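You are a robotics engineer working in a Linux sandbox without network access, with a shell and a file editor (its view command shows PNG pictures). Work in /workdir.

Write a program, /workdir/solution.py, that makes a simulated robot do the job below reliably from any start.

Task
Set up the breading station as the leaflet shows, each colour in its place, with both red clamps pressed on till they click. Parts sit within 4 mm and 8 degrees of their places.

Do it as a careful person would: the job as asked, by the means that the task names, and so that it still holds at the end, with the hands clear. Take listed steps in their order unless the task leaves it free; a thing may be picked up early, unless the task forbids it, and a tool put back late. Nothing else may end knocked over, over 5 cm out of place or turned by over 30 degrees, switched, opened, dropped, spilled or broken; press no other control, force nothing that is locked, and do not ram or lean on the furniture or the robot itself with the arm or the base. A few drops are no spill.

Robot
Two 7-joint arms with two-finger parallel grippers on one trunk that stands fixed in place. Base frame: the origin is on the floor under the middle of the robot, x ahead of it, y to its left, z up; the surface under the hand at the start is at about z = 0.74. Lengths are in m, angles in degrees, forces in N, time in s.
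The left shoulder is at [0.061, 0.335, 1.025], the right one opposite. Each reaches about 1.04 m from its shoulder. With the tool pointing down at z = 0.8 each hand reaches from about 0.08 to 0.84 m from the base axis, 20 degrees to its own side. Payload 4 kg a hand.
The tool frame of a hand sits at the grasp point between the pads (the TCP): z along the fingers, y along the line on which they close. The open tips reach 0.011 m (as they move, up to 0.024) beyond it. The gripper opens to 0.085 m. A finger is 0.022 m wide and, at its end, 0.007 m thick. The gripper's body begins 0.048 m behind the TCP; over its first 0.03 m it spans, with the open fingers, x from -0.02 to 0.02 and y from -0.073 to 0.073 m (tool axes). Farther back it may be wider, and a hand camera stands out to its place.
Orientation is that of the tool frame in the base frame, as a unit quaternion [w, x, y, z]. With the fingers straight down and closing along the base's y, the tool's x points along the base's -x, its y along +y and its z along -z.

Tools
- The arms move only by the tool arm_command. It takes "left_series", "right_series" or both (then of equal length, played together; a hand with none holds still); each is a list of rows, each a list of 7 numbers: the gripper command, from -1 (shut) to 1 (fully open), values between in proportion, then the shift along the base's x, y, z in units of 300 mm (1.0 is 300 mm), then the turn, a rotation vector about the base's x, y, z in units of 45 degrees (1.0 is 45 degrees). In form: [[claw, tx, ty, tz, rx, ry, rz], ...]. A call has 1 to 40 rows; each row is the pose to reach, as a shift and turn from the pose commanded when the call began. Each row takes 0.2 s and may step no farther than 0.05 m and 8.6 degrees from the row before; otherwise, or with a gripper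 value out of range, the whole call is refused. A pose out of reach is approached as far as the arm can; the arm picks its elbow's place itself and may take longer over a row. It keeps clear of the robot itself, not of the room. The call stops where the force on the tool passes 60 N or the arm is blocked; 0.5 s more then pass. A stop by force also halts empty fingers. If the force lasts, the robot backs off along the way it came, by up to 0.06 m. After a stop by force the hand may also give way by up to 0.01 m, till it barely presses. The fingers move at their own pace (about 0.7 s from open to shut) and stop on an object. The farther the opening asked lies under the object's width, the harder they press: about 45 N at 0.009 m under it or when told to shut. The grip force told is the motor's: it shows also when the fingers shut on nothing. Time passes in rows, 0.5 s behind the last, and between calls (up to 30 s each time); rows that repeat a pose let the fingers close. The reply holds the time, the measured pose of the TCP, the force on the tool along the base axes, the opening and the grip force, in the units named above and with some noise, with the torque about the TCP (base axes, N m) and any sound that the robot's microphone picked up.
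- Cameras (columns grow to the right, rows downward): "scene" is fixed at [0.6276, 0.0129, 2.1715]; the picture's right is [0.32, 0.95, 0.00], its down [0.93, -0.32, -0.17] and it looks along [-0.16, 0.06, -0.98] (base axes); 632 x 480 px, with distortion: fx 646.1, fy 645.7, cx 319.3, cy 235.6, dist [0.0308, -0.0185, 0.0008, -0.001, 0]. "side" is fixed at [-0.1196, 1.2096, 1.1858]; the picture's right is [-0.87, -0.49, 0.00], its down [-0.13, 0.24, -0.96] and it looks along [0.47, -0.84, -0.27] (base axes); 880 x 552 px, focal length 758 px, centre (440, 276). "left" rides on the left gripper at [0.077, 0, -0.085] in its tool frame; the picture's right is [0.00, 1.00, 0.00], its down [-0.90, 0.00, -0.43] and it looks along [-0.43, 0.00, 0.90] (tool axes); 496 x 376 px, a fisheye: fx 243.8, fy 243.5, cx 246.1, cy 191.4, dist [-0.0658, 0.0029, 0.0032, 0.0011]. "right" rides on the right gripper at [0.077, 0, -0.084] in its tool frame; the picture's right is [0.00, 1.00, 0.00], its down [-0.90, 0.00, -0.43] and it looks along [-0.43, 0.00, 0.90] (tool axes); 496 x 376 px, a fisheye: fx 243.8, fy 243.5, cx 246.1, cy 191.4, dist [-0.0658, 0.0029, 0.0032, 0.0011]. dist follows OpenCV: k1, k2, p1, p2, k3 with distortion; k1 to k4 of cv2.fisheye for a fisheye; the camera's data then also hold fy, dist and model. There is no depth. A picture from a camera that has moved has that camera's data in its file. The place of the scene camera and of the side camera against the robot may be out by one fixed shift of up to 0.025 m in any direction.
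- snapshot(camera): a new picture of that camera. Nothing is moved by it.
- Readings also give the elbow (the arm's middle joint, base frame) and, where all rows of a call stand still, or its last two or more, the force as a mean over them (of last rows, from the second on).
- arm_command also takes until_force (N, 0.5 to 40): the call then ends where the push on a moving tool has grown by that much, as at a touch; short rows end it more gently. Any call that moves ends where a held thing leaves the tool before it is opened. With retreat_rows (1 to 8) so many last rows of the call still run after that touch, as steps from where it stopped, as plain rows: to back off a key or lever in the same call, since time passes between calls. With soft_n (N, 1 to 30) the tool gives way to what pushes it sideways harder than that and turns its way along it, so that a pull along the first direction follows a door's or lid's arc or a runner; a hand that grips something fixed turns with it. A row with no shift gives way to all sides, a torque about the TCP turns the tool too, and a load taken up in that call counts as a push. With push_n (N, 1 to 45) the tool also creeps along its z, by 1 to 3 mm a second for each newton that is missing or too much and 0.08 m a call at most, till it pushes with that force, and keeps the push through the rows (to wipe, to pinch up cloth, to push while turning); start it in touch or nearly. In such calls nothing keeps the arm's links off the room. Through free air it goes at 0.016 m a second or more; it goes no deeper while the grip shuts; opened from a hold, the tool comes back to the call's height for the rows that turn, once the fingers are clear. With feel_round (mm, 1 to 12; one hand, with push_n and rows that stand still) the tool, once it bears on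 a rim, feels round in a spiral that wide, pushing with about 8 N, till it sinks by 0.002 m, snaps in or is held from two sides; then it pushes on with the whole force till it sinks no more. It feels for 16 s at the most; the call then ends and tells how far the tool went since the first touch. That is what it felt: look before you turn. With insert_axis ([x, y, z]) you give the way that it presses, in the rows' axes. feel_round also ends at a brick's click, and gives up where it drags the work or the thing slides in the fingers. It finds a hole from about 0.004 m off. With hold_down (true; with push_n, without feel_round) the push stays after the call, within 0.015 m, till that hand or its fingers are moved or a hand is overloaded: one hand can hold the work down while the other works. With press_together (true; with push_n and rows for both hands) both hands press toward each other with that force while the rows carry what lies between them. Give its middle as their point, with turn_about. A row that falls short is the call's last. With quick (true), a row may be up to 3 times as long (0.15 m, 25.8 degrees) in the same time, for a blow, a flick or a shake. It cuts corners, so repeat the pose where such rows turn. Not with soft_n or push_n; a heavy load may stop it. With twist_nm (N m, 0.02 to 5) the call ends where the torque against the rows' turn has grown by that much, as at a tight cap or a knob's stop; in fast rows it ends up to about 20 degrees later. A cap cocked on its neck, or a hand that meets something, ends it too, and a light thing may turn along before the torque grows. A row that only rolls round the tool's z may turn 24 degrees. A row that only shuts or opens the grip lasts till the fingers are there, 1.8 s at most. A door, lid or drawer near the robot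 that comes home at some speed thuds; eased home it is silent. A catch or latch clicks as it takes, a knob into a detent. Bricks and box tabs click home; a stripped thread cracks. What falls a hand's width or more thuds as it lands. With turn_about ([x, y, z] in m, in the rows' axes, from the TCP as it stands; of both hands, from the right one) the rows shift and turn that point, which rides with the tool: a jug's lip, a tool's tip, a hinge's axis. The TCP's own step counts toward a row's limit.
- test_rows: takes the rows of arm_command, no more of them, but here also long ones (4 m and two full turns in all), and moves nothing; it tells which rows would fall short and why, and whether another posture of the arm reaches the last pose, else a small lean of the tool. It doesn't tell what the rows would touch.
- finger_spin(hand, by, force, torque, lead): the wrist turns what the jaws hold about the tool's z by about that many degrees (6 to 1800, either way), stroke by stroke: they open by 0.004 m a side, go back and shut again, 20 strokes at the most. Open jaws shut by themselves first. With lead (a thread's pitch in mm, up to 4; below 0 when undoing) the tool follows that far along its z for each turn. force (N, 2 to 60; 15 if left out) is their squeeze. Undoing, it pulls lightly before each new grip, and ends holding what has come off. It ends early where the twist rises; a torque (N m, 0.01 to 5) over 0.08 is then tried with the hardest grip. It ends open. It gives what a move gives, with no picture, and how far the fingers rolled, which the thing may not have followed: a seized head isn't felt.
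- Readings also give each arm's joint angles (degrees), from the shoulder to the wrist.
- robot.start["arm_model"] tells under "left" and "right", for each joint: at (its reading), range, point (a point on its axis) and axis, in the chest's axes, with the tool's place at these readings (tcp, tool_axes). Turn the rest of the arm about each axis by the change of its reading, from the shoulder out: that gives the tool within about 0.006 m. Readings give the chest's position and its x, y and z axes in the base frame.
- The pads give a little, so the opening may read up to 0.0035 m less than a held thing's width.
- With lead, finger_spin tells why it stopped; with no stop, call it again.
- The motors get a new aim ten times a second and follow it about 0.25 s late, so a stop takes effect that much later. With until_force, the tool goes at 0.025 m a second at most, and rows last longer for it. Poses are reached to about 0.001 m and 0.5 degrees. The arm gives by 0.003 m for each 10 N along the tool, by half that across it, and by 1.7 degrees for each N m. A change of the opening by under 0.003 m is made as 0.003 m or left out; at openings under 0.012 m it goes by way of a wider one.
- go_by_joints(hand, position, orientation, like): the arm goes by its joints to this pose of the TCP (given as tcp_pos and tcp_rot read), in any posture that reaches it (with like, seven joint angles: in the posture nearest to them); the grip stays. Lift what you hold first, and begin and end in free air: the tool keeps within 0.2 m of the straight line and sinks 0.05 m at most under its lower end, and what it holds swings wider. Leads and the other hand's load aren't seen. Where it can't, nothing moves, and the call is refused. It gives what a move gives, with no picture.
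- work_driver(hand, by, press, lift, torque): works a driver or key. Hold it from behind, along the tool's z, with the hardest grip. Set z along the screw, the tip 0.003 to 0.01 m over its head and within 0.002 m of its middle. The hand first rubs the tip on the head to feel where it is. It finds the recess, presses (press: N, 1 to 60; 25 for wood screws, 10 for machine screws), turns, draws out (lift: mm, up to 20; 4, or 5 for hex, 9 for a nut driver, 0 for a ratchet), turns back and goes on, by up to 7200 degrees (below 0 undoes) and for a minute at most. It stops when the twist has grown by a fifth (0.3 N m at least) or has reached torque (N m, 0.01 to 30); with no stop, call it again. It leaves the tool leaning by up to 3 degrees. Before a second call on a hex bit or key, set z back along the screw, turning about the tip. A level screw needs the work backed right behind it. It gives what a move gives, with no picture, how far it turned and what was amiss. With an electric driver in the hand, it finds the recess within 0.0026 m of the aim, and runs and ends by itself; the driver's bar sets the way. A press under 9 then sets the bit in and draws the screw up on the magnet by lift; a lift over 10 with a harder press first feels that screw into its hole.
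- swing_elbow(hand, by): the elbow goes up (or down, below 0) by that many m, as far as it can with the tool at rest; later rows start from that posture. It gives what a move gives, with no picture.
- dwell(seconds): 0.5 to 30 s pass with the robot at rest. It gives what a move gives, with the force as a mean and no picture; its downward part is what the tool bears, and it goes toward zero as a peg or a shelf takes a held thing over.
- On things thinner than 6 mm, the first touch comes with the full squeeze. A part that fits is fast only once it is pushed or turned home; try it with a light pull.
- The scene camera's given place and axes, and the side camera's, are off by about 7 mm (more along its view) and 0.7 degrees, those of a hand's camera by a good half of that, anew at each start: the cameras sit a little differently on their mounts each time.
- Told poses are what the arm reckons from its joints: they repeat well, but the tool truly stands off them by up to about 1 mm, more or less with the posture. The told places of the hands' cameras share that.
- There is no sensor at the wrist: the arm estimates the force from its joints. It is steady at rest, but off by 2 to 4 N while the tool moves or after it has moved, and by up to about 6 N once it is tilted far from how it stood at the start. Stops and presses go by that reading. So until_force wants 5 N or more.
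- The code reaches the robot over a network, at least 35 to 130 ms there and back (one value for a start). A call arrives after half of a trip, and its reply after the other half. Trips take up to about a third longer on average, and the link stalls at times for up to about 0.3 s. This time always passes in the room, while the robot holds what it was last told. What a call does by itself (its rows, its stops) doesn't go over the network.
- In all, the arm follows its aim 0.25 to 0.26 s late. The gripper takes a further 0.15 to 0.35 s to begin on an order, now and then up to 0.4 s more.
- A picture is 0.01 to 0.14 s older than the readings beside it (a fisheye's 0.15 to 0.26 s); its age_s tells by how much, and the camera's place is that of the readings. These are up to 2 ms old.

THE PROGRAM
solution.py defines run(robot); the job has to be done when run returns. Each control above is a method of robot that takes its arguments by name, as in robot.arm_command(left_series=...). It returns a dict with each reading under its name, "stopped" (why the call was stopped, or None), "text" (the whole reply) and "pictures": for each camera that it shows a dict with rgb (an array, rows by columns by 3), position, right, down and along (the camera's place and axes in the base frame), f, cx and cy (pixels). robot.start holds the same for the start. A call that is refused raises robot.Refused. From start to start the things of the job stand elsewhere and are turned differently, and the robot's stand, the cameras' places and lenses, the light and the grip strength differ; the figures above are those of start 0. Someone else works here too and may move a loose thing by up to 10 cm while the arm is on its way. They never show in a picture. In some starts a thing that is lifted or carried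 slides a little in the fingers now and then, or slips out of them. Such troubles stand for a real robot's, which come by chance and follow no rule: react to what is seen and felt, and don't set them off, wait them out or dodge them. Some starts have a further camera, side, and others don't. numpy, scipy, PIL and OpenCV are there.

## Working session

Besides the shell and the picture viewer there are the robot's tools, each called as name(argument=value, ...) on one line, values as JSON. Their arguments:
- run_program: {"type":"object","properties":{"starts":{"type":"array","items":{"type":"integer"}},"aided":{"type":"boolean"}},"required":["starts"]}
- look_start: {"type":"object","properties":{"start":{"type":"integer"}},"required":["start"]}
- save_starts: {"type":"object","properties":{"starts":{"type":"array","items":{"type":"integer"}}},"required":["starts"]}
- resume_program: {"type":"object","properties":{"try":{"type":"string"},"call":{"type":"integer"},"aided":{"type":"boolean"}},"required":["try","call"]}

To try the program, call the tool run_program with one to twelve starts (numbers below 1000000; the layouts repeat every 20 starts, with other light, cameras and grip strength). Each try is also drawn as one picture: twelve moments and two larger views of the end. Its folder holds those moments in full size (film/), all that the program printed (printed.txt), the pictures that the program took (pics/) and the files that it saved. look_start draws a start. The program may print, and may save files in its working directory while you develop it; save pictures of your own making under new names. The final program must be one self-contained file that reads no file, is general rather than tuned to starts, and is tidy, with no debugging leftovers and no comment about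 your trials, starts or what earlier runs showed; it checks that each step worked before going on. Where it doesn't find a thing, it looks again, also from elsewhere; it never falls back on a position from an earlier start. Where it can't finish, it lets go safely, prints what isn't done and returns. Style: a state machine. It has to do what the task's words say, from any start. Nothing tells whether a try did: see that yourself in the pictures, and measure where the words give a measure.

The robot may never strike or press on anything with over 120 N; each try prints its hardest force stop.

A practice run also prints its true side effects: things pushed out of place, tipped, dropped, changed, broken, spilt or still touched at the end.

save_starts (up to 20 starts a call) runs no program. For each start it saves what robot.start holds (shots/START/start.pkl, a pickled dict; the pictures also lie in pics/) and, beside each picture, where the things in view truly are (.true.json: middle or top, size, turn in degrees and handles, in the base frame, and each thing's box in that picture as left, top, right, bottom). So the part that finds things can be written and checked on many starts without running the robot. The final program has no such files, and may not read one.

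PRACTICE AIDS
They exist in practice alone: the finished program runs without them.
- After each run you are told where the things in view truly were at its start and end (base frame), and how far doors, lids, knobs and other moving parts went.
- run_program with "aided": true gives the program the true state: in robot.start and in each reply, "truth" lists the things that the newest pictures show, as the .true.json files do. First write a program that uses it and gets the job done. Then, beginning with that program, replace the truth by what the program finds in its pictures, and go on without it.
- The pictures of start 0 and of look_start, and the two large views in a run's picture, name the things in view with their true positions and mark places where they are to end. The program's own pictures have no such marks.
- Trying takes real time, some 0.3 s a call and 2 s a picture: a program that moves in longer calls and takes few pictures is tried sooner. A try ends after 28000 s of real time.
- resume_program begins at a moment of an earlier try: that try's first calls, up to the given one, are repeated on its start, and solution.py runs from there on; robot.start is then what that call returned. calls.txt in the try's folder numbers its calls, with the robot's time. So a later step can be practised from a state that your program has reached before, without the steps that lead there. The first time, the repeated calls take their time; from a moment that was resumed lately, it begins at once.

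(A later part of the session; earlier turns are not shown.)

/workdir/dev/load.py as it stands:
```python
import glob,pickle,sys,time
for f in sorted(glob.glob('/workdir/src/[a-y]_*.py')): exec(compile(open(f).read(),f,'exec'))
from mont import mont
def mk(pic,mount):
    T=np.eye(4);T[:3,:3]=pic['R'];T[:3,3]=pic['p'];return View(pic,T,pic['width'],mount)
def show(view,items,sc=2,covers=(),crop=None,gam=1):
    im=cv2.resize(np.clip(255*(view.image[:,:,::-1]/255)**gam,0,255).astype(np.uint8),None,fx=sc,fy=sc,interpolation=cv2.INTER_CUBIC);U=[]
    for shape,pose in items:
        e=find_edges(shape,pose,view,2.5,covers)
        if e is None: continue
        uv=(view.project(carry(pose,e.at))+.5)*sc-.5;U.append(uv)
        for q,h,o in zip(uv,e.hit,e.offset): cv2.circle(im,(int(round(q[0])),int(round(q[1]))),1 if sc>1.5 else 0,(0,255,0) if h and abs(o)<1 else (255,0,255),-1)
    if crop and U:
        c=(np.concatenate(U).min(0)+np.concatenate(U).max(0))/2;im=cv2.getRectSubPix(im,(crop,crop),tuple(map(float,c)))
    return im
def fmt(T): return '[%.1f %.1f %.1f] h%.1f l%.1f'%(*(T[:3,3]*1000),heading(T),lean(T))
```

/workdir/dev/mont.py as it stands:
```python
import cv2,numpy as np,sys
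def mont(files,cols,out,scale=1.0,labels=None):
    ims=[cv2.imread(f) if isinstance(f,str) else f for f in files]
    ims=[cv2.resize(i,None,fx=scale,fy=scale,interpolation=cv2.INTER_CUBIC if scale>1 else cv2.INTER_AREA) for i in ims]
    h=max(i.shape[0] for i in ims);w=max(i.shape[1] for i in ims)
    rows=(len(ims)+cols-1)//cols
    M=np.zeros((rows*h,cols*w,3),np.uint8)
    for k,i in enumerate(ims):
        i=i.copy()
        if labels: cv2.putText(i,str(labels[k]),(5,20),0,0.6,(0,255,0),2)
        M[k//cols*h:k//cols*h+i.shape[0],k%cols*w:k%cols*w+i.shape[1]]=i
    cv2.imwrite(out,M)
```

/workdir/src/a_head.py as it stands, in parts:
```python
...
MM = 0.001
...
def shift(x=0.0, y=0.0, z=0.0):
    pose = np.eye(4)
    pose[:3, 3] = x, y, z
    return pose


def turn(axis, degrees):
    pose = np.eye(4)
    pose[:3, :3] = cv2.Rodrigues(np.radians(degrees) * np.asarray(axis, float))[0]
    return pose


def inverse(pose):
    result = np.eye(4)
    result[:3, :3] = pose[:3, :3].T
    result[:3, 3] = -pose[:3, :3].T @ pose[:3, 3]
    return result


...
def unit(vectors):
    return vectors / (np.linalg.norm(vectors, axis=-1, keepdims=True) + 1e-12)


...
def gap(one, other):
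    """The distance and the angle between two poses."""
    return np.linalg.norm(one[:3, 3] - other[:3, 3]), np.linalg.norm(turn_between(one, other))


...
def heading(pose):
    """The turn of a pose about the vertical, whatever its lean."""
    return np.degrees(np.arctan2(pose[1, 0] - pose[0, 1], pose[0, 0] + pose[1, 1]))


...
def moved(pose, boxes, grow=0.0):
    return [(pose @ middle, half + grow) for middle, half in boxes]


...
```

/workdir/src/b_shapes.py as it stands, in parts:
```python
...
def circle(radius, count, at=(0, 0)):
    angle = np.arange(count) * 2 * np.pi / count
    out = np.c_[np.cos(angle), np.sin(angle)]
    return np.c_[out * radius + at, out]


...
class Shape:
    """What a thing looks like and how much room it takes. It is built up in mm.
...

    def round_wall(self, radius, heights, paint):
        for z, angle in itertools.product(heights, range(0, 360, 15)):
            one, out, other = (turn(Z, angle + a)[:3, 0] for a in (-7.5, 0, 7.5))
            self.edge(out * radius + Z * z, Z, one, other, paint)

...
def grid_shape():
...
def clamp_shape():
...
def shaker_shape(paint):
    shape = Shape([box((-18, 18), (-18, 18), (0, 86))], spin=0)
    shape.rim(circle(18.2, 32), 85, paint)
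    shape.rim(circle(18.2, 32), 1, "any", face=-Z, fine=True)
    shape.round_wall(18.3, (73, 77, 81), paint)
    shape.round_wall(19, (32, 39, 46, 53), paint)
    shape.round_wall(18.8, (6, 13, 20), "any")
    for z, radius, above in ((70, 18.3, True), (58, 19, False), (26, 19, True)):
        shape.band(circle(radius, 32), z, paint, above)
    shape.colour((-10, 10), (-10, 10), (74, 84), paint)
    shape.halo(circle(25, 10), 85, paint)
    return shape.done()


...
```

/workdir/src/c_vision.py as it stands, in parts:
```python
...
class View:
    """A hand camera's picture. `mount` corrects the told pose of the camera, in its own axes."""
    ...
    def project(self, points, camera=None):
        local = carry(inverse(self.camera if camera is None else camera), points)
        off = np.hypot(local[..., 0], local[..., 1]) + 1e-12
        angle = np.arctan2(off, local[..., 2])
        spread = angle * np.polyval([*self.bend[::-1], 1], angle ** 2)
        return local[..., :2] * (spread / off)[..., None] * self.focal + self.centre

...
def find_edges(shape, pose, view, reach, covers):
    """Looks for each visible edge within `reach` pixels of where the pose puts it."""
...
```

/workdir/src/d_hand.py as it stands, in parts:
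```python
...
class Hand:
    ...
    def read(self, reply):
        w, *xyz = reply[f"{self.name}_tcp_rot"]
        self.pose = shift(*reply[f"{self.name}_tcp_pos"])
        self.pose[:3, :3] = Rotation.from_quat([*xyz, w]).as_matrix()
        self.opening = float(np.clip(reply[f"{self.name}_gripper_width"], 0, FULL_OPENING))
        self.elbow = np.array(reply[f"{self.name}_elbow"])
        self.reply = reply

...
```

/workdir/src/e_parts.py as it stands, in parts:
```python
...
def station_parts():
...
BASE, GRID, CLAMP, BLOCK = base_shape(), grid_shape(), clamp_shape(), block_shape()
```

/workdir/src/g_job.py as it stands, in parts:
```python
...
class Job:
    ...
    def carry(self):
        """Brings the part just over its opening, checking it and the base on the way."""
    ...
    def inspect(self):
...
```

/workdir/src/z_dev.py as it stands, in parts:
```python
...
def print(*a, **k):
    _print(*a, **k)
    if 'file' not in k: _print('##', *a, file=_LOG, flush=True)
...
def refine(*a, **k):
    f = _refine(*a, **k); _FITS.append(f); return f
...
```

```bash
cd /workdir/runs/005_start0; awk '/== approach blue sign/,0' l2.txt | grep -vE '^ +[0-9]+ view|^ +[0-9]+ t[0-9]+ . [0-9]+ rows  -> [^|]*w[0-9.]+ *$' | cut -c1-330 | grep -v identify; tail -3 l2.txt
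```

```text
== approach blue sign real 743
   track blue sign [609.3 -291.2 743.7] h90.5 l1.2 sup 0.82 n 54 col 0.91 merit 0.78
   track blue sign [610.9 -291.2 743.4] h89.8 l0.4 sup 0.87 n 54 col 0.85 merit 0.81
== grasp blue sign real 752
   258 t493 r 9 rows {'until_force': 8} -> [0.6109, -0.2917, 0.8313] F[1.7, 2.3, -1.8] w22.8
   hold True shift [ 1.4 -0.   4.4] turn [-0.7  6.6 -1.3] best [610.5 -300.8 770.2] h90.6 l6.2 sup 0.83 n 41 col 0.81 merit 0.75
== carry blue sign real 767
   hold True shift [-0.3 -0.7  4.4] turn [-0.1  2.6 -0.1] best [498.0 101.7 814.6] h87.5 l2.4 sup 0.87 n 45 col 0.92 merit 0.84
   base [450.0 104.2 740.0] h-91.4 l0.1 sup 0.94 n 145 col 0.43 merit 0.62
   hold True shift [ 0.2 -0.6  5. ] turn [ 0.6  4.3 -0.1] best [498.7 100.6 784.2] h88.8 l1.8 sup 0.82 n 45 col 1.00 merit 0.82
   base [450.0 104.2 740.0] h-91.4 l0.1 sup 0.97 n 104 col 0.50 merit 0.69
== insert blue sign real 782
   267 t507 r 12 rows {'until_force': 8} -> [0.4974, 0.1019, 0.8645] F[0.9, 2.6, 2.0] w4.8 STOPPED stopped in row 8 (right hand): the force on the tool changed by as much as was asked; the commanded pose now lies on the row's line, as far along as the tool got | stopped in row 8 (right hand): the force on the tool changed by as 
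   268 t524 r 3 rows {'push_n': 8, 'feel_round': 4, 'insert_axis': [0, 0, -1]} -> [0.496, 0.1023, 0.8628] F[1.9, -5.0, 9.3] w4.8 | the right tool went since the first touch: [-0.0015, 0.0004, -0.0018]
== release blue sign real 852
== inspect blue sign real 861
   base [450.2 104.3 740.0] h-91.4 l0.1 sup 0.76 n 163 col 0.47 merit 0.52
   track blue sign [498.5 99.6 761.2] h88.7 l1.1 sup 0.97 n 54 col 1.00 merit 0.97
## blue sign: 3.7 mm and 1.0 degrees from its place
== choose blue sign real 862
   plan yellow sign right cost 0.44 grasp [-15.5 0.0 87.4] h0 l10 goal [124.0 48.0 20.0] h180.0 l0.0
== approach yellow sign real 862
   track yellow sign [500.8 -292.3 744.5] h90.1 l0.3 sup 0.92 n 54 col 0.92 merit 0.89
   track yellow sign [500.9 -292.2 744.1] h90.2 l0.2 sup 0.90 n 54 col 0.99 merit 0.89
== grasp yellow sign real 873
   278 t540 r 10 rows {'until_force': 8} -> [0.5011, -0.3082, 0.8318] F[1.0, 1.8, -0.3] w22.8
   hold True shift [-0.  -0.7 -0.1] turn [ 0.3 -1.1 -0. ] best [501.8 -291.6 773.8] h90.1 l0.7 sup 0.94 n 44 col 0.82 merit 0.85
== carry yellow sign real 889
   hold True shift [ 0.1 -1.  -0.8] turn [-0.2 -0.9 -0.1] best [494.1 -21.2 814.2] h89.3 l0.5 sup 0.80 n 48 col 1.00 merit 0.80
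   base [450.9 104.4 740.0] h-91.5 l0.1 sup 0.89 n 97 col 0.51 merit 0.63
   hold True shift [ 1.7 -0.4 -0.3] turn [ 0.  -2.6 -0.1] best [495.5 -19.9 784.5] h88.5 l1.7 sup 0.95 n 42 col 0.83 merit 0.87
   base [450.6 104.7 739.9] h-91.5 l0.1 sup 0.86 n 82 col 0.50 merit 0.61
== insert yellow sign real 901
   287 t554 r 12 rows {'until_force': 8} -> [0.4949, -0.0342, 0.8493] F[-0.2, 2.2, 2.4] w4.8
== release yellow sign real 913
== inspect yellow sign real 924
   base [450.5 104.5 739.9] h-91.6 l0.1 sup 0.78 n 132 col 0.76 merit 0.68
   track yellow sign [495.0 -21.1 761.6] h88.5 l0.4 sup 0.99 n 55 col 1.00 merit 0.99
## yellow sign: 1.6 mm and 0.3 degrees from its place
== choose yellow sign real 925
   plan blue shaker left cost 0.23 grasp [0.0 2.3 89.9] h-90 l10 goal [-150.0 87.0 20.0] h0.0 l0.0
== approach blue shaker real 925
   track blue shaker [360.8 385.5 745.2] h-4.2 l0.8 sup 0.76 n 75 col 1.00 merit 0.76
   track blue shaker [360.6 384.5 743.5] h-4.2 l0.7 sup 0.82 n 77 col 0.97 merit 0.80
== grasp blue shaker real 941
   298 t573 l 9 rows {'until_force': 8} -> [0.3604, 0.3856, 0.8334] F[-1.1, 1.2, 2.6] w50.8
   hold True shift [-1.2  0.3  0.1] turn [ 0.7  0.6 -0.3] best [360.2 384.6 773.7] h-4.5 l1.6 sup 0.73 n 77 col 1.00 merit 0.73
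== carry blue shaker real 955
   hold True shift [-1.1 -0.2  0. ] turn [ 0.7  0.6 -0. ] best [541.7 252.1 824.0] h-91.7 l0.1 sup 0.85 n 79 col 1.00 merit 0.85
   base [449.3 103.9 740.0] h-91.3 l0.1 sup 0.98 n 165 col 0.71 merit 0.83
   hold True shift [-0.7 -0.5  0. ] turn [0.8 0.7 0.1] best [540.2 252.2 789.2] h-91.3 l0.2 sup 0.83 n 76 col 1.00 merit 0.83
   base [449.6 104.0 740.0] h-91.3 l0.1 sup 0.93 n 160 col 1.00 merit 0.93
== insert blue shaker real 968
   307 t588 l 13 rows {'until_force': 8} -> [0.543, 0.2514, 0.85] F[-1.2, -0.3, 1.7] w36.8
== release blue shaker real 978
== inspect blue shaker real 987
   base [449.5 103.8 740.0] h-91.3 l0.1 sup 0.91 n 180 col 0.62 merit 0.72
   track blue shaker [536.3 250.8 758.1] h-91.7 l0.9 sup 0.91 n 56 col 1.00 merit 0.91
## blue shaker: 4.3 mm and 1.1 degrees from its place
== choose blue shaker real 988
   plan black shaker left cost 0.17 grasp [0.0 -0.0 90.1] h120 l0 goal [-75.0 87.0 20.0] h0.0 l0.0
== approach black shaker real 988
   track black shaker [570.9 379.5 745.0] h1.6 l0.5 sup 0.87 n 52 col 0.89 merit 0.82
   track black shaker [570.6 378.9 744.0] h0.6 l0.5 sup 0.84 n 66 col 0.81 merit 0.76
== grasp black shaker real 997
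   317 t602 l 10 rows {'until_force': 8} -> [0.5701, 0.3796, 0.8342] F[-0.8, 1.7, 1.6] w50.4
   hold True shift [-1.1 -0.3  1.5] turn [ 0.8 -0.8 -0.6] best [571.3 381.5 772.4] h0.9 l1.0 sup 0.70 n 69 col 0.55 merit 0.52
== carry black shaker real 1010
   hold True shift [-1.3  0.3  1.6] turn [-0.5  1.  -1.1] best [535.0 178.4 824.0] h-90.6 l2.2 sup 0.82 n 73 col 1.00 merit 0.82
   base [449.3 103.8 740.0] h-91.3 l0.1 sup 0.77 n 174 col 0.46 merit 0.52
   hold True shift [-1.2  0.1  1.4] turn [-0.6  0.9 -1.1] best [537.0 176.0 789.8] h-91.3 l0.0 sup 0.77 n 71 col 1.00 merit 0.77
   base [449.2 103.8 740.0] h-91.3 l0.1 sup 0.75 n 156 col 0.20 merit 0.34
== insert black shaker real 1027
   326 t618 l 13 rows {'until_force': 8} -> [0.5367, 0.1756, 0.8522] F[-0.4, 0.6, 0.0] w36.8
== release black shaker real 1035
== inspect black shaker real 1045
   base [449.1 104.0 740.0] h-91.4 l0.1 sup 0.77 n 168 col 0.38 merit 0.47
   track black shaker [538.3 178.0 759.9] h-90.9 l1.2 sup 0.86 n 43 col 1.00 merit 0.86
## black shaker: 1.2 mm and 1.3 degrees from its place
== choose black shaker real 1046
   plan purple shaker left cost 0.14 grasp [-0.0 0.0 90.1] h-75 l0 goal [0.0 87.0 20.0] h0.0 l0.0
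== approach purple shaker real 1046
   track purple shaker [455.6 378.8 744.4] h2.0 l1.0 sup 0.75 n 52 col 0.99 merit 0.75
   track purple shaker [456.8 379.4 744.5] h-1.0 l0.6 sup 0.72 n 67 col 0.99 merit 0.71
== grasp purple shaker real 1060
   337 t637 l 10 rows {'until_force': 8} -> [0.4567, 0.3785, 0.8348] F[0.2, 0.3, 1.3] w50.4
   hold True shift [-1.9  0.3  2. ] turn [ 0.2 -1.1 -0.1] best [457.4 376.5 772.1] h-1.1 l0.7 sup 0.72 n 69 col 0.74 merit 0.62
== carry purple shaker real 1074
   hold True shift [-1.4 -0.2  1.2] turn [ 0.9  0.9 -0. ] best [539.0 102.8 825.1] h-91.5 l2.0 sup 0.77 n 72 col 1.00 merit 0.77
   base [449.4 103.8 740.0] h-91.3 l0.1 sup 0.73 n 125 col 0.47 merit 0.50
   hold True shift [-1.2 -0.7  1. ] turn [0.9 0.9 0.1] best [536.1 103.1 789.3] h-91.5 l0.3 sup 0.70 n 72 col 1.00 merit 0.70
   base [449.2 104.2 740.0] h-91.3 l0.1 sup 0.76 n 116 col 0.60 merit 0.59
== insert purple shaker real 1088
   346 t652 l 13 rows {'until_force': 8} -> [0.537, 0.1024, 0.8509] F[-0.1, 1.7, 1.5] w36.8
== release purple shaker real 1100
== inspect purple shaker real 1109
   base [449.2 104.4 740.0] h-91.3 l0.1 sup 0.74 n 128 col 0.50 merit 0.52
   track purple shaker [533.7 101.1 758.8] h-91.2 l0.5 sup 0.88 n 46 col 1.00 merit 0.88
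## purple shaker: 3.1 mm and 0.7 degrees from its place
== choose purple shaker real 1110
   plan green spoon right cost 0.09 grasp [-0.0 6.8 109.6] h0 l0 goal [85.0 87.0 20.0] h0.0 l0.0
== approach green spoon real 1110
   track green spoon [436.7 -318.0 744.5] h-89.7 l0.8 sup 0.84 n 56 col 0.67 merit 0.68
   track green spoon [437.3 -318.5 744.2] h-90.1 l0.8 sup 0.82 n 58 col 0.84 merit 0.75
== grasp green spoon real 1133
   358 t677 r 9 rows {'until_force': 8} -> [0.4439, -0.3203, 0.8536] F[0.5, 1.6, 0.0] w30.0
   hold True shift [-0.1  2.2  2.5] turn [-3.9 -1.4 -2.3] best [446.4 -320.9 770.3] h-87.6 l4.1 sup 0.94 n 49 col 0.99 merit 0.94
== carry green spoon real 1148
   hold True shift [-0.2  2.6  2.8] turn [-4.  -0.  -2.6] best [534.2 19.8 824.0] h-91.1 l1.6 sup 0.93 n 61 col 0.99 merit 0.93
   base [450.3 104.1 740.0] h-91.2 l0.1 sup 0.66 n 95 col 0.37 merit 0.40
   hold True shift [-0.6  2.1  3.2] turn [-4.  -0.2 -2.4] best [535.5 16.5 788.9] h-91.4 l0.3 sup 0.93 n 61 col 0.97 merit 0.92
   base [450.2 103.9 740.0] h-91.3 l0.1 sup 0.59 n 75 col 0.40 merit 0.37
== insert green spoon real 1164
   367 t691 r 13 rows {'until_force': 8} -> [0.5416, 0.0183, 0.8939] F[0.4, 3.3, -0.1] w14.4 STOPPED stopped in row 6 (right hand): the force on the tool changed by as much as was asked; the commanded pose now lies on the row's line, as far along as the tool got | stopped in row 6 (right hand): the force on the tool changed by a
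   368 t710 r 3 rows {'push_n': 8, 'feel_round': 4, 'insert_axis': [0, 0, -1]} -> [0.5422, 0.0181, 0.8722] F[0.7, -1.4, 7.4] w13.6 | the right tool went since the first touch: [0.0005, 0.0003, 0.0006]
== release green spoon real 1241
== inspect green spoon real 1253
   base [450.5 104.1 740.0] h-91.3 l0.1 sup 0.68 n 103 col 0.40 merit 0.43
   track green spoon [534.8 18.4 759.1] h-93.8 l1.5 sup 0.85 n 54 col 0.86 merit 0.79
## green spoon: 1.9 mm and 2.9 degrees from its place
== choose green spoon real 1253
   plan orange spoon right cost 0.06 grasp [-0.0 9.8 112.7] h0 l0 goal [155.0 87.0 20.0] h0.0 l0.0
== approach orange spoon real 1253
   track orange spoon [434.3 -267.1 744.1] h-86.4 l3.0 sup 0.48 n 52 col 0.00 merit 0.00
## orange spoon: not where it was
== search orange spoon real 1260
== choose orange spoon real 1287
   plan orange spoon right cost 0.06 grasp [0.0 9.8 112.7] h180 l0 goal [155.0 87.0 20.0] h0.0 l0.0
== approach orange spoon real 1288
   track orange spoon [442.7 -264.0 743.4] h-89.5 l5.8 sup 0.85 n 53 col 0.32 merit 0.48
## orange spoon: not where it was
== search orange spoon real 1300
## orange spoon: not found
== choose orange spoon real 1321
== search orange spoon real 1321
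## orange spoon: not found
== choose orange spoon real 1350
== search orange spoon real 1350
## orange spoon: not found
== choose orange spoon real 1377
== search orange spoon real 1377
## orange spoon: not found
== finish orange spoon real 1396
## Not done: orange spoon
   422 t817 l 6 rows  -> [0.3003, 0.62, 1.0501] F[-1.2, 1.4, 0.3] w50.4
   423 t821 r 18 rows  -> [0.3003, -0.62, 1.0498] F[-0.3, 1.8, 0.2] w35.2
## Not done: orange spoon
```

```bash
cd /workdir/dev; cat >> load.py <<'E'
def views(run):
    return pickle.load(open(glob.glob('/workdir/runs/%s*/views.pkl'%run)[0],'rb'))
def mv(p,mount=None):
    q=dict(p);q['rgb']=cv2.imdecode(p['png'],1)[:,:,::-1].copy();v=View(q,p['tool'],p['opening'],p['mount'] if mount is None else mount);v.rec=p;return v
PARTS={p.name:p for p in station_parts()}
def covers_of(p,skip):
    return (moved(p['base'],BASE.solids) if p['base'] is not None else [])+p['racks']+[s for n,T in p['poses'].items() if T is not None and n!=skip for s in moved(T,PARTS[n].shape.solids)]
def crop(v,point,size=130,sc=4,gam=.8):
    c=v.project(np.array([point]))[0];A=np.array([[sc,0,size*sc/2-c[0]*sc],[0,sc,size*sc/2-c[1]*sc]])
    im=cv2.warpAffine(cv2.imdecode(v.rec['png'],1),A,(size*sc,size*sc),flags=cv2.INTER_CUBIC)
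    return np.clip(255*(im/255)**gam,0,255).astype(np.uint8),A
def overlay(v,shape,pose,size=130,sc=4,covers=(),dots=True,gam=.8):
    im,A=crop(v,carry(pose,shape.middle),size,sc,gam)
    e=find_edges(shape,pose,v,2.5,covers) if dots else None
    if e is not None:
        for q,h,o in zip(v.project(carry(pose,e.at))@A[:,:2].T+A[:,2],e.hit,e.offset): cv2.circle(im,(int(round(q[0])),int(round(q[1]))),1,(0,255,0) if h and abs(o)<1 else (255,0,255),-1)
    return im
E
cat > t6.py <<'E'
from load import *
V=views(sys.argv[1]);ims=[];lab=[]
if len(sys.argv)==2:
    for i,p in enumerate(V): print(i,p['state'],p['part'],p['hand'],p['call'])
for a in sys.argv[2:]:
    p=V[int(a)];v=mv(p);sh=PARTS[p['part']].shape
    pose=p['tool']@p['hold'] if p['hold'] is not None else p['poses'][p['part']]
    ims.append(overlay(v,sh,pose,170,3,covers_of(p,p['part'])));lab.append(a+' '+p['state'])
if ims: mont(ims,3,'../view/a.png',labels=lab)
E
python t6.py 005 | awk '$2=="grasp"{printf "%s:%s_%s ",$1,$3,$4}'; python t6.py 005 68 70 72 86 87 88 89 91 116 117 118 119
```

```text
27:white_pan 33:blue_pan 39:yellow_pan 46:yellow_pan 52:grid_for 58:grid_for 64:grid_for 70:left_clamp 76:right_clamp 82:white_sign 88:blue_sign 94:yellow_sign 100:blue_shaker 106:black_shaker 112:purple_shaker 118:green_spoon 
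```

View /workdir/view/a.png

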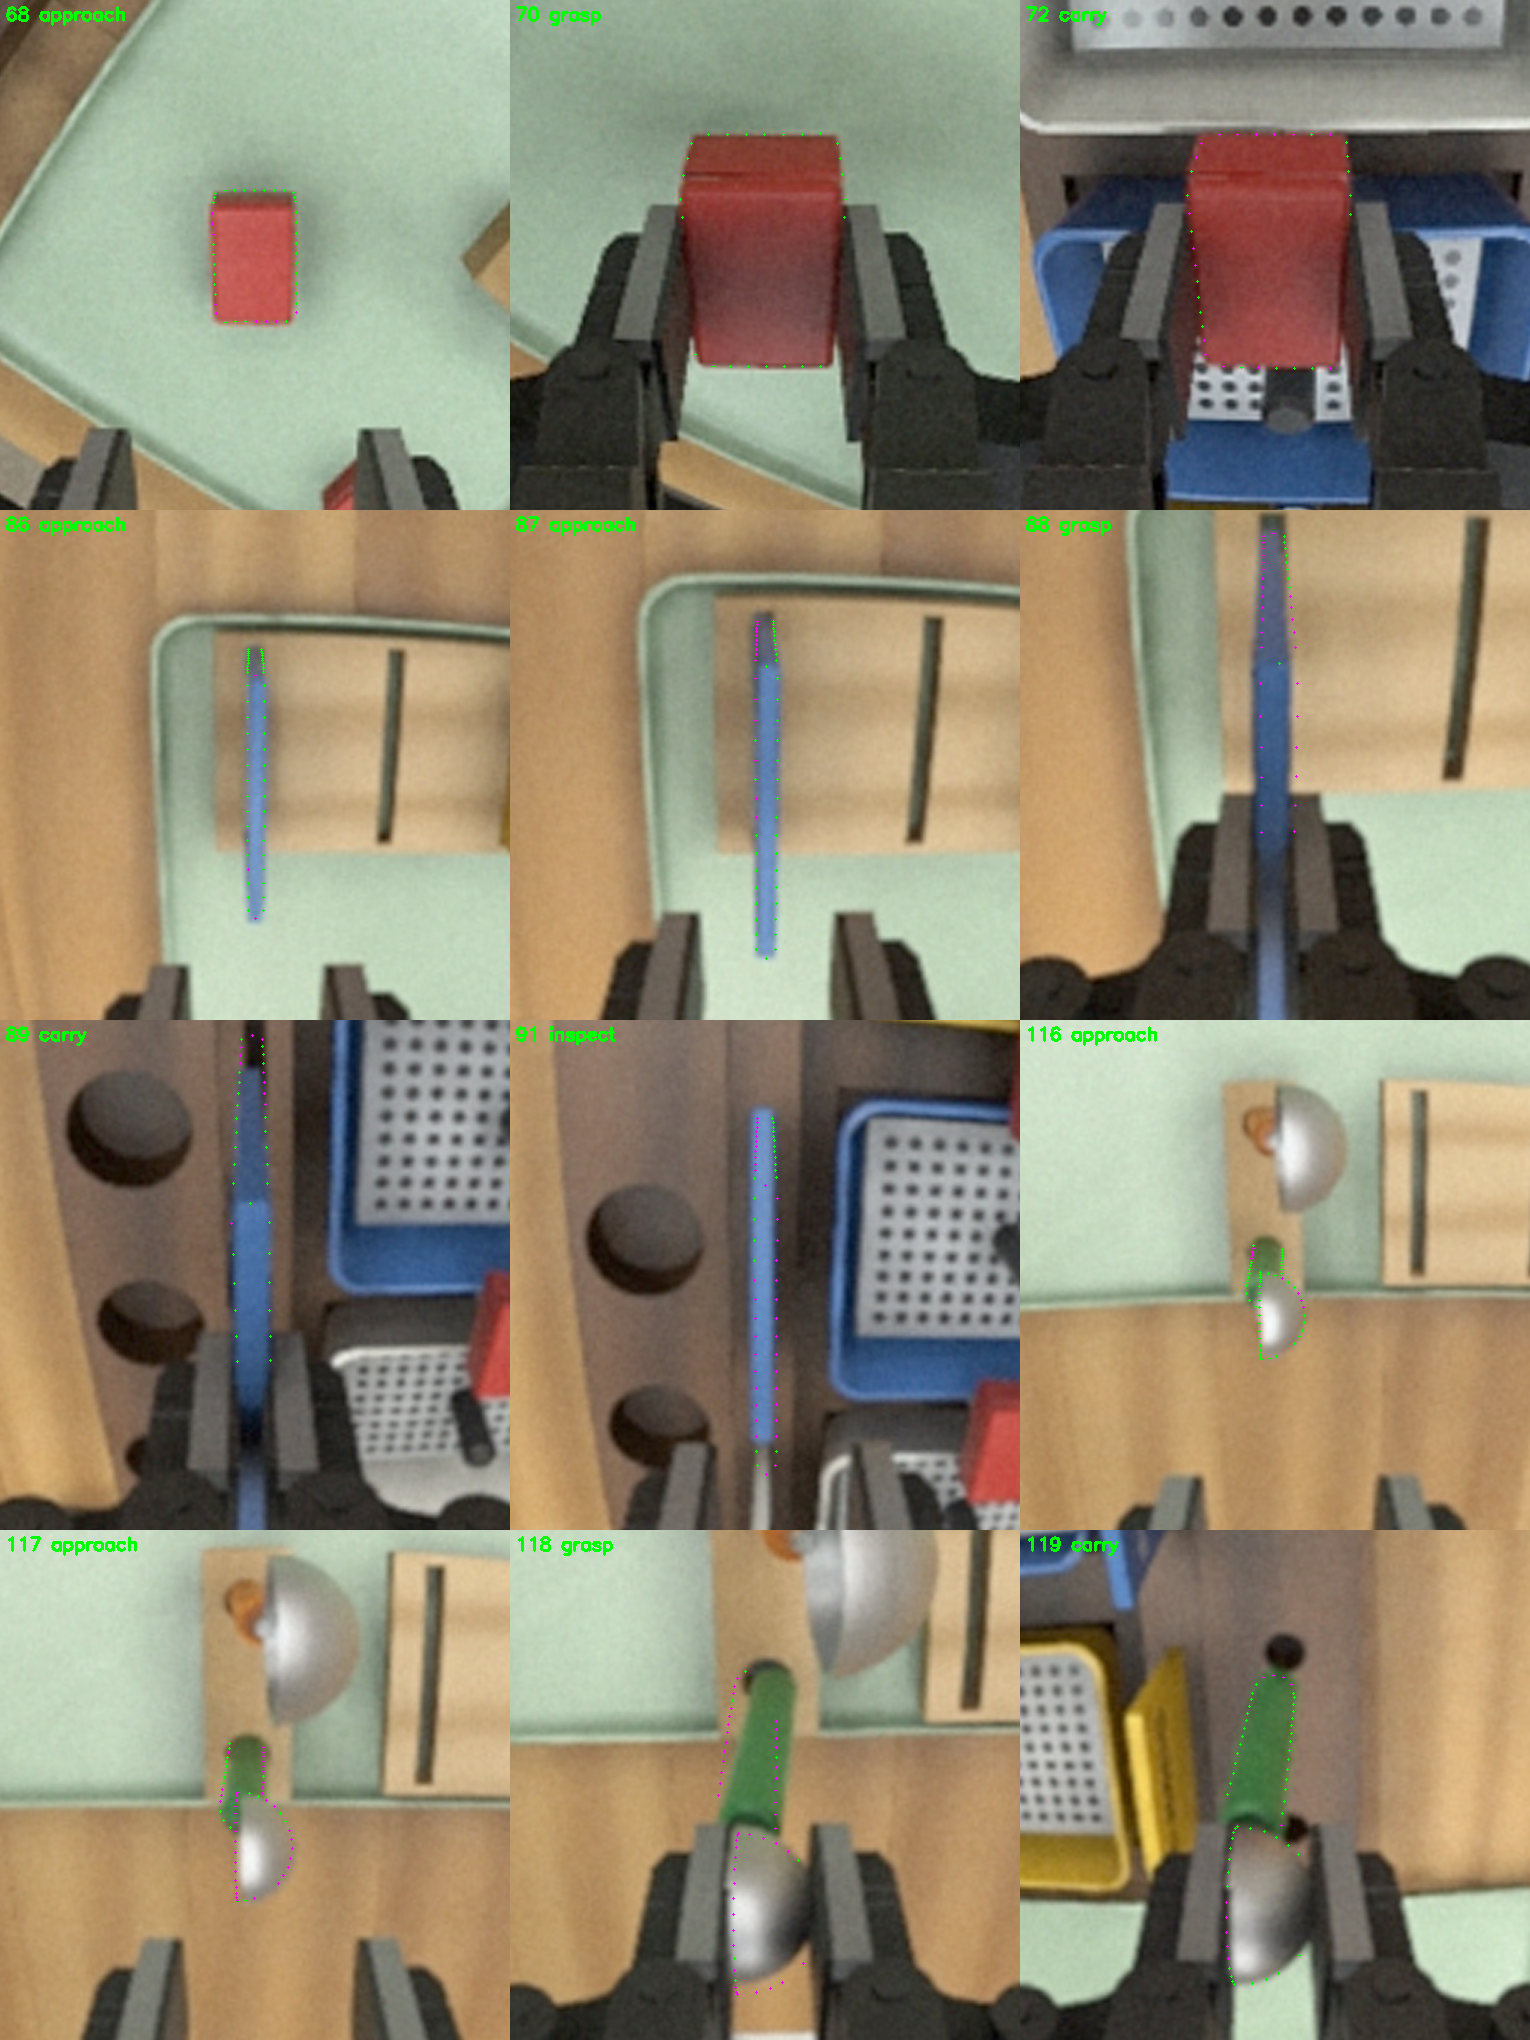

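```bash
cd /workdir/dev; cat > t7.py <<'E'
from load import *
V=views('005');ims=[];lab=[]
for i,n in ((9,'blue shaker'),(10,'purple shaker'),(11,'purple shaker'),(11,'blue shaker'),(12,'black shaker'),(40,'black shaker'),(100,'blue shaker'),(106,'black shaker'),(113,'purple shaker'),(22,'orange spoon'),(23,'orange spoon'),(21,'green spoon')):
    p=V[i];v=mv(p);sh=PARTS[n].shape
    pose=p['tool']@p['hold'] if p['hold'] is not None else V[25]['poses'][n]
    ims.append(overlay(v,sh,pose,128 if p['hold'] is not None else 85,4 if p['hold'] is not None else 6));lab.append('%d %s'%(i,n))
mont(ims,4,'../view/a.png',labels=lab)
E
python t7.py
```

```text
(no output)
```

View /workdir/view/a.png

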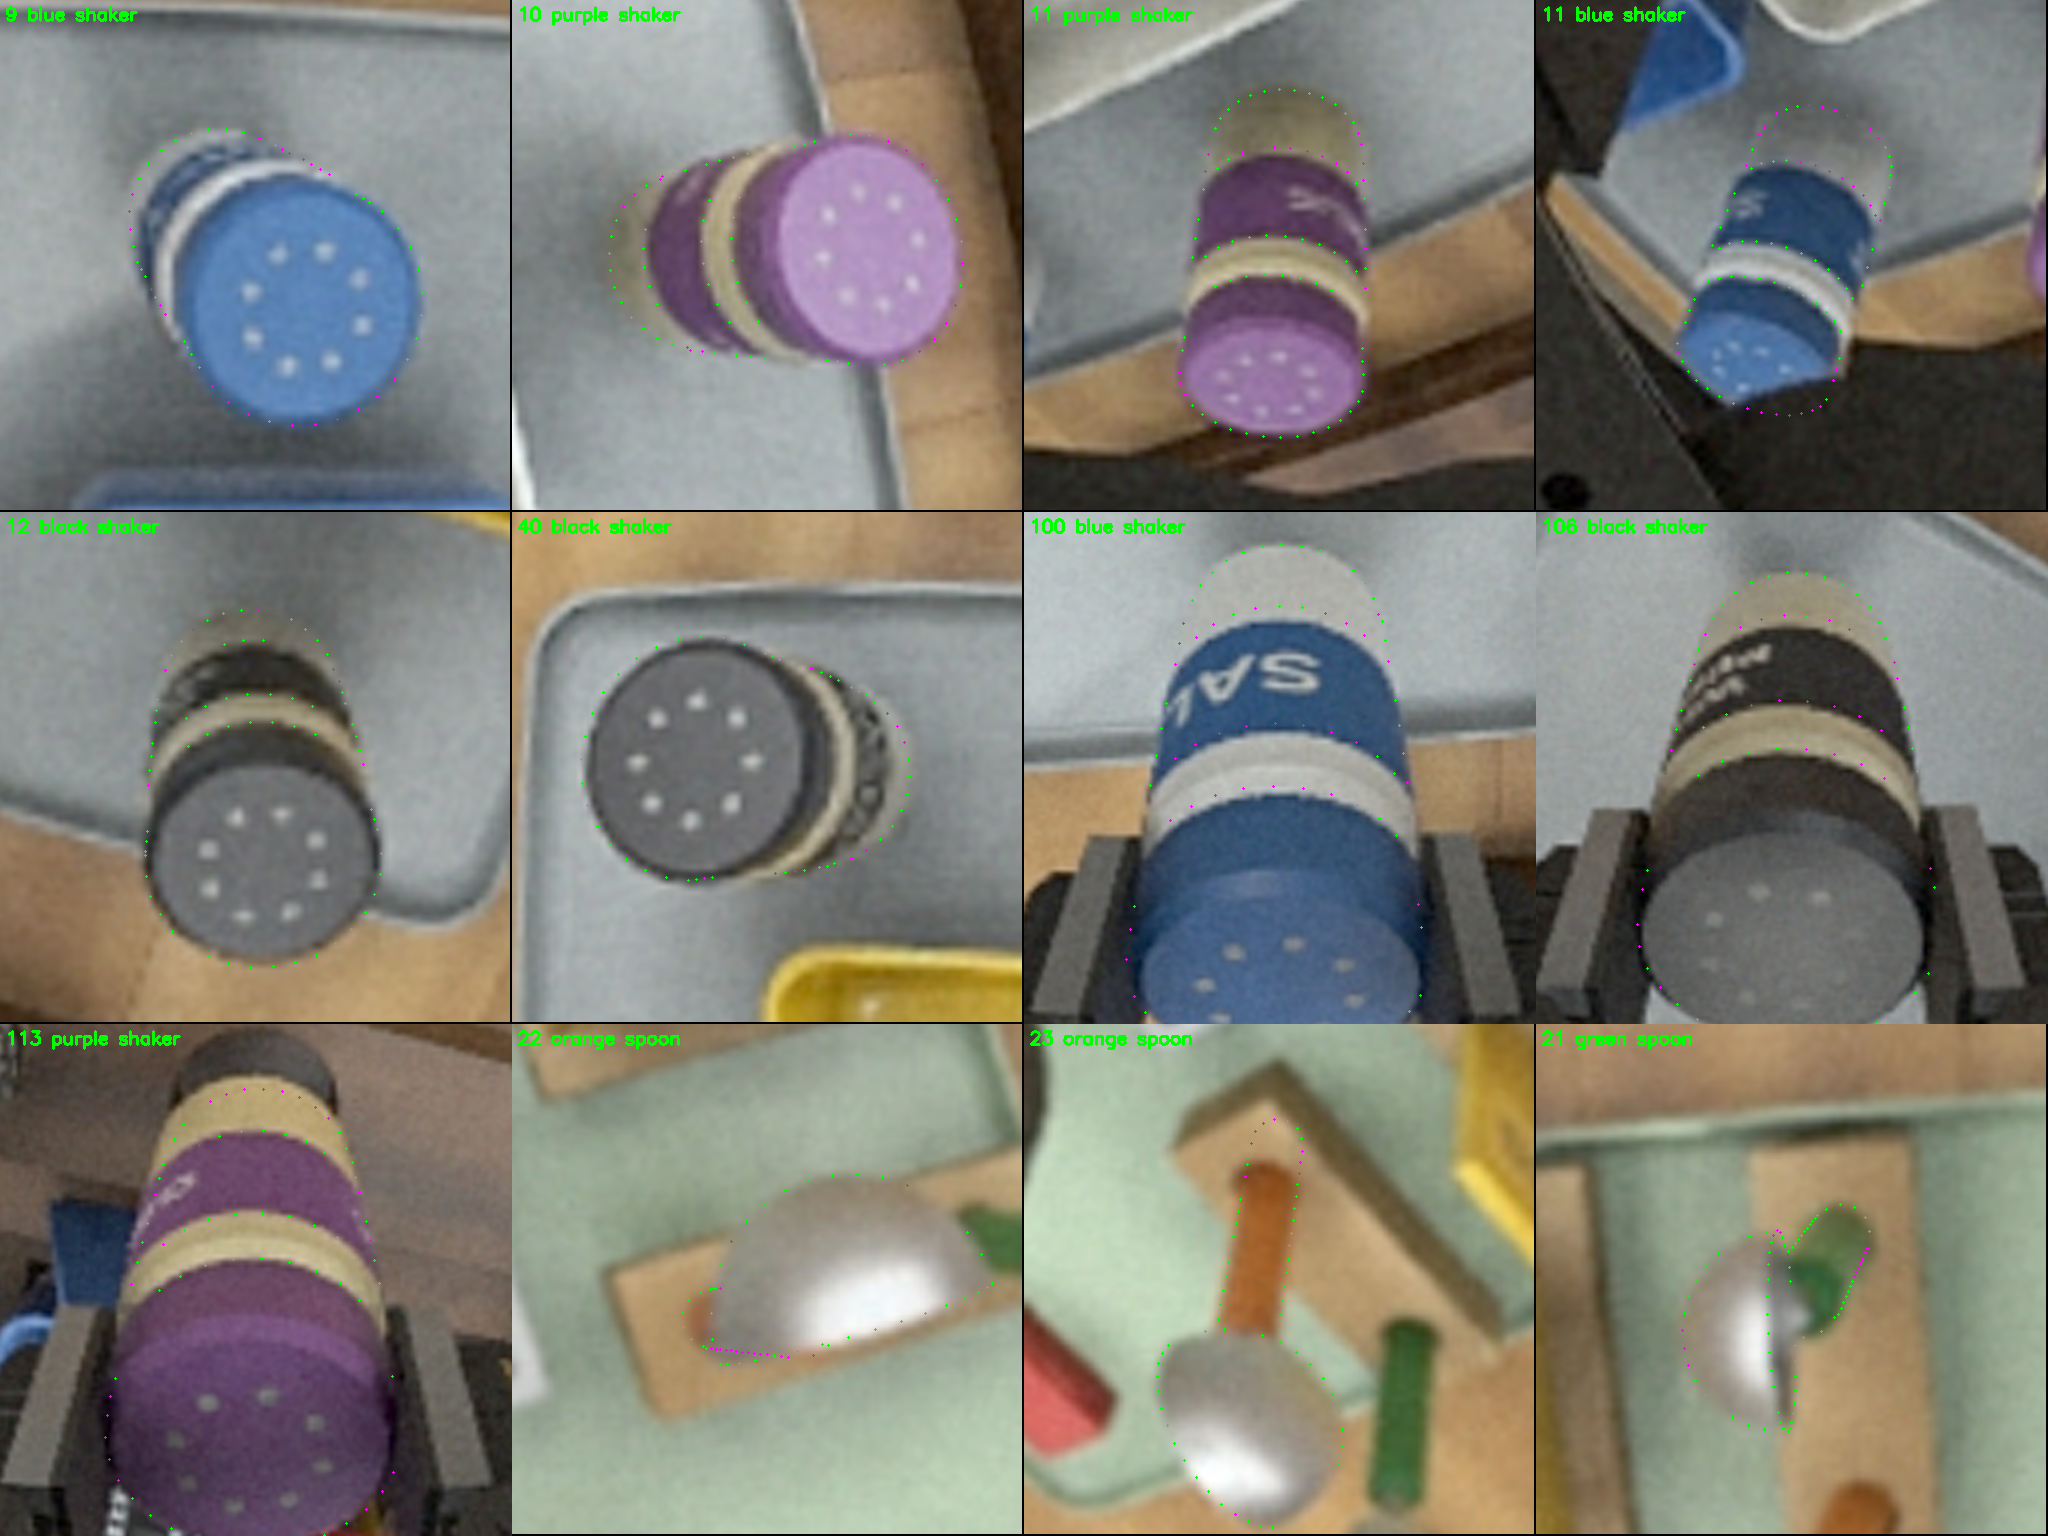

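```bash
cd /workdir/dev; cat > dims.py <<'E'
from load import *
import inspect
_edge=Shape.edge
def edge(self,at,along,one,other,paint,**k):
    f=inspect.currentframe().f_back;name=f.f_code.co_name
    g=f
    while not g.f_code.co_name.endswith('_shape'): g=g.f_back
    tag='%s@%d'%(name,g.f_lineno)+('' if name in('round_wall','corners') or name.endswith('_shape') else ' z%.1f'%at[2])
    side=np.array([*(np.array(one,float)+other)[:2],0]);
    if name in('rim','corners') and abs(side[0])>.99 and abs(side[1])<.01 and self.spin==180: tag+=' x'
    self.__dict__.setdefault('tags',{})[tuple(np.round(np.array(at,float),3))]=(tag,unit(side))
    _edge(self,at,along,one,other,paint,**k)
Shape.edge=edge
P={p.name:p for p in station_parts()}
for n in P:
    if 'clamp' in n: P[n].shape=clamp_shape()
    if 'grid' in n: P[n].shape=grid_shape()
def clusters(run,key,reach):
    V=views(run);out=[]
    for n in P:
        if key not in n: continue
        sh=P[n].shape
        g=[i for i,p in enumerate(V) if p['part']==n and p['state']=='grasp' and p['hold'] is not None]
        if not g: continue
        a=[i for i,p in enumerate(V) if p['part']==n and p['state']=='approach' and g[0]-4<i<g[0]]
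        rest=V[g[0]]['poses'][n];z0=rest[2,3]
        lv=shift(*rest[:2,3],.744)@turn(Z,heading(rest))
        if abs(z0-.744)>.002 : continue
        sv=[i for i,p in enumerate(V) if p['state']=='survey' and np.linalg.norm(p['tool'][:2,3]-lv[:2,3])<.25 and V[25]['poses'][n] is not None and gap(V[25]['poses'][n],lv)[0]<.005]
        for i in a+sv: out.append((sh,lv,V[i],n))
        H=V[g[0]]['hold']@inverse(rest)@lv
        for i in range(g[0],g[0]+3):
            if V[i]['hold'] is not None: out.append((sh,V[i]['tool']@H,V[i],n))
    return out
def solve(C,reach=3):
    rows=[];tags={}
    for k,(sh,pose,p,n) in enumerate(C):
        v=mv(p);cov=covers_of(p,n)
        pose=refine(sh,pose,[v],(2,2,.01,.01,.01,2),(3,2),cov).pose
        e=find_edges(sh,pose,v,reach,cov)
        if e is None: continue
        for at,ac,o,h in zip(e.at,e.across,e.offset,e.hit):
            t=sh.tags.get(tuple(np.round(at/MM,3)))
            if not h or t is None: continue
            w=carry(pose,at);d=lambda u:((v.project(np.array([w+u*1e-4]))-v.project(np.array([w])))[0]@ac)*10
            rows.append((k,tags.setdefault(t[0],len(tags)),o,d(X),d(Y),d(np.cross(Z,w-pose[:3,3])*17),d(pose[:3,:3]@t[1]),d(Z)))
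    nc=len(C);A=np.zeros((len(rows),3*nc+2*len(tags)));b=np.array([r[2] for r in rows]);gi=np.array([r[1] for r in rows])
    for j,r in enumerate(rows): A[j,3*r[0]:3*r[0]+3]=r[3:6];A[j,3*nc+2*r[1]:3*nc+2*r[1]+2]=r[6:8]
    pr=np.r_[np.full(3*nc,1/.5**2),np.full(2*len(tags),1/3.**2)];x=np.zeros(A.shape[1])
    for sc in (3,2,1,.7,.5,.5):
        w=1/(1+((b-A@x)/sc)**2)**2/.4**2;N=A.T*w@A+np.diag(pr);x=np.linalg.solve(N,A.T*w@b)
    sd=np.sqrt(np.diag(np.linalg.inv(N)))
    for t,j in tags.items():
        r=(b-A@x)[gi==j];print('%-28s n%4d out %+.2f(%.2f) dz %+.2f(%.2f) inl %.2f'%(t,len(r),x[3*nc+2*j],sd[3*nc+2*j],x[3*nc+2*j+1],sd[3*nc+2*j+1],np.mean(abs(r)<.7)))
for key in sys.argv[2:]:
    print(key);solve([c for r in sys.argv[1].split(',') for c in clusters(r,key,3)])
E
cd ..; python - <<'E'
s=open('src/b_shapes.py').read()
s=s.replace("((70, 18.3, True), (58, 19, False), (26, 19, True))","((71, 18.3, True), (60, 19, False), (30, 19, True))").replace("(32, 39, 46, 53)","(35, 42, 49, 56)").replace("(6, 13, 20), \"any\"","(6, 15, 24), \"any\"")
open('src/b_shapes.py','w').write(s)
E
cd dev; python dims.py 005 shaker clamp sign pan
```

```text
shaker
rim@160 z85.0                n 589 out -0.06(0.05) dz +0.25(0.10) inl 0.80
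rim@161 z1.0                 n 520 out +0.31(0.06) dz -0.17(0.24) inl 0.72
round_wall@162               n 189 out +0.03(0.04) dz +0.37(2.88) inl 0.79
round_wall@163               n 292 out +0.13(0.04) dz +0.26(2.67) inl 0.58
round_wall@164               n 219 out -0.15(0.05) dz -0.04(2.83) inl 0.56
band@166 z71.0               n 312 out -0.17(0.09) dz +0.46(0.19) inl 1.00
band@166 z60.0               n 315 out +0.03(0.09) dz -0.02(0.20) inl 1.00
band@166 z30.0               n 273 out +0.00(0.12) dz +0.39(0.27) inl 1.00
clamp
rim@141 z18.0                n 213 out +0.04(0.05) dz +0.51(0.19) inl 0.96
rim@141 z18.0 x              n 147 out -0.24(0.09) dz +1.29(0.23) inl 0.89
rim@142 z0.8 x               n 103 out -0.49(0.18) dz -0.61(0.54) inl 1.00
corners@143                  n 120 out +0.11(0.05) dz +0.14(2.56) inl 0.91
rim@142 z0.8                 n 163 out -0.43(0.17) dz -0.66(0.45) inl 0.99
sign
rim@151 z81.8                n 663 out -0.10(0.02) dz -0.72(0.23) inl 0.90
rim@151 z81.8 x              n  46 out +0.05(0.09) dz +0.11(0.15) inl 0.67
corners@153                  n 637 out +0.01(0.02) dz +0.05(2.59) inl 0.72
rim@152 z0.2                 n 137 out -0.78(0.14) dz +1.34(0.56) inl 0.58
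rim@152 z0.2 x               n  19 out +0.53(0.33) dz +1.21(1.02) inl 0.84
pan
rim@114 z39.6                n 558 out +0.11(0.04) dz +0.17(0.10) inl 0.86
rim@114 z39.6 x              n 640 out +0.17(0.04) dz +0.23(0.12) inl 0.85
rim@115 z39.6                n 492 out +0.09(0.04) dz +0.02(0.10) inl 0.91
rim@115 z39.6 x              n 591 out +0.02(0.04) dz -0.00(0.12) inl 0.88
rim@116 z2.0                 n 109 out +1.58(0.11) dz +4.85(0.66) inl 0.45
rim@116 z2.0 x               n 181 out +0.83(0.11) dz +4.05(0.49) inl 0.67
rim@126 z8.6                 n 821 out -0.21(0.02) dz +0.97(0.07) inl 0.97
rim@126 z8.6 x               n1021 out -0.19(0.02) dz +0.26(0.09) inl 0.87
rim@129 z8.8 x               n2452 out -0.06(0.01) dz +0.98(0.06) inl 1.00
rim@129 z8.8                 n2444 out -0.07(0.01) dz +0.90(0.05) inl 0.99
rim@131 z44.0                n 132 out -0.29(0.08) dz +1.03(0.15) inl 0.87
rim@131 z44.0 x              n  29 out +0.25(0.18) dz +0.52(0.34) inl 0.90
round_wall@132               n  48 out -0.60(0.09) dz -0.00(3.00) inl 0.96
```

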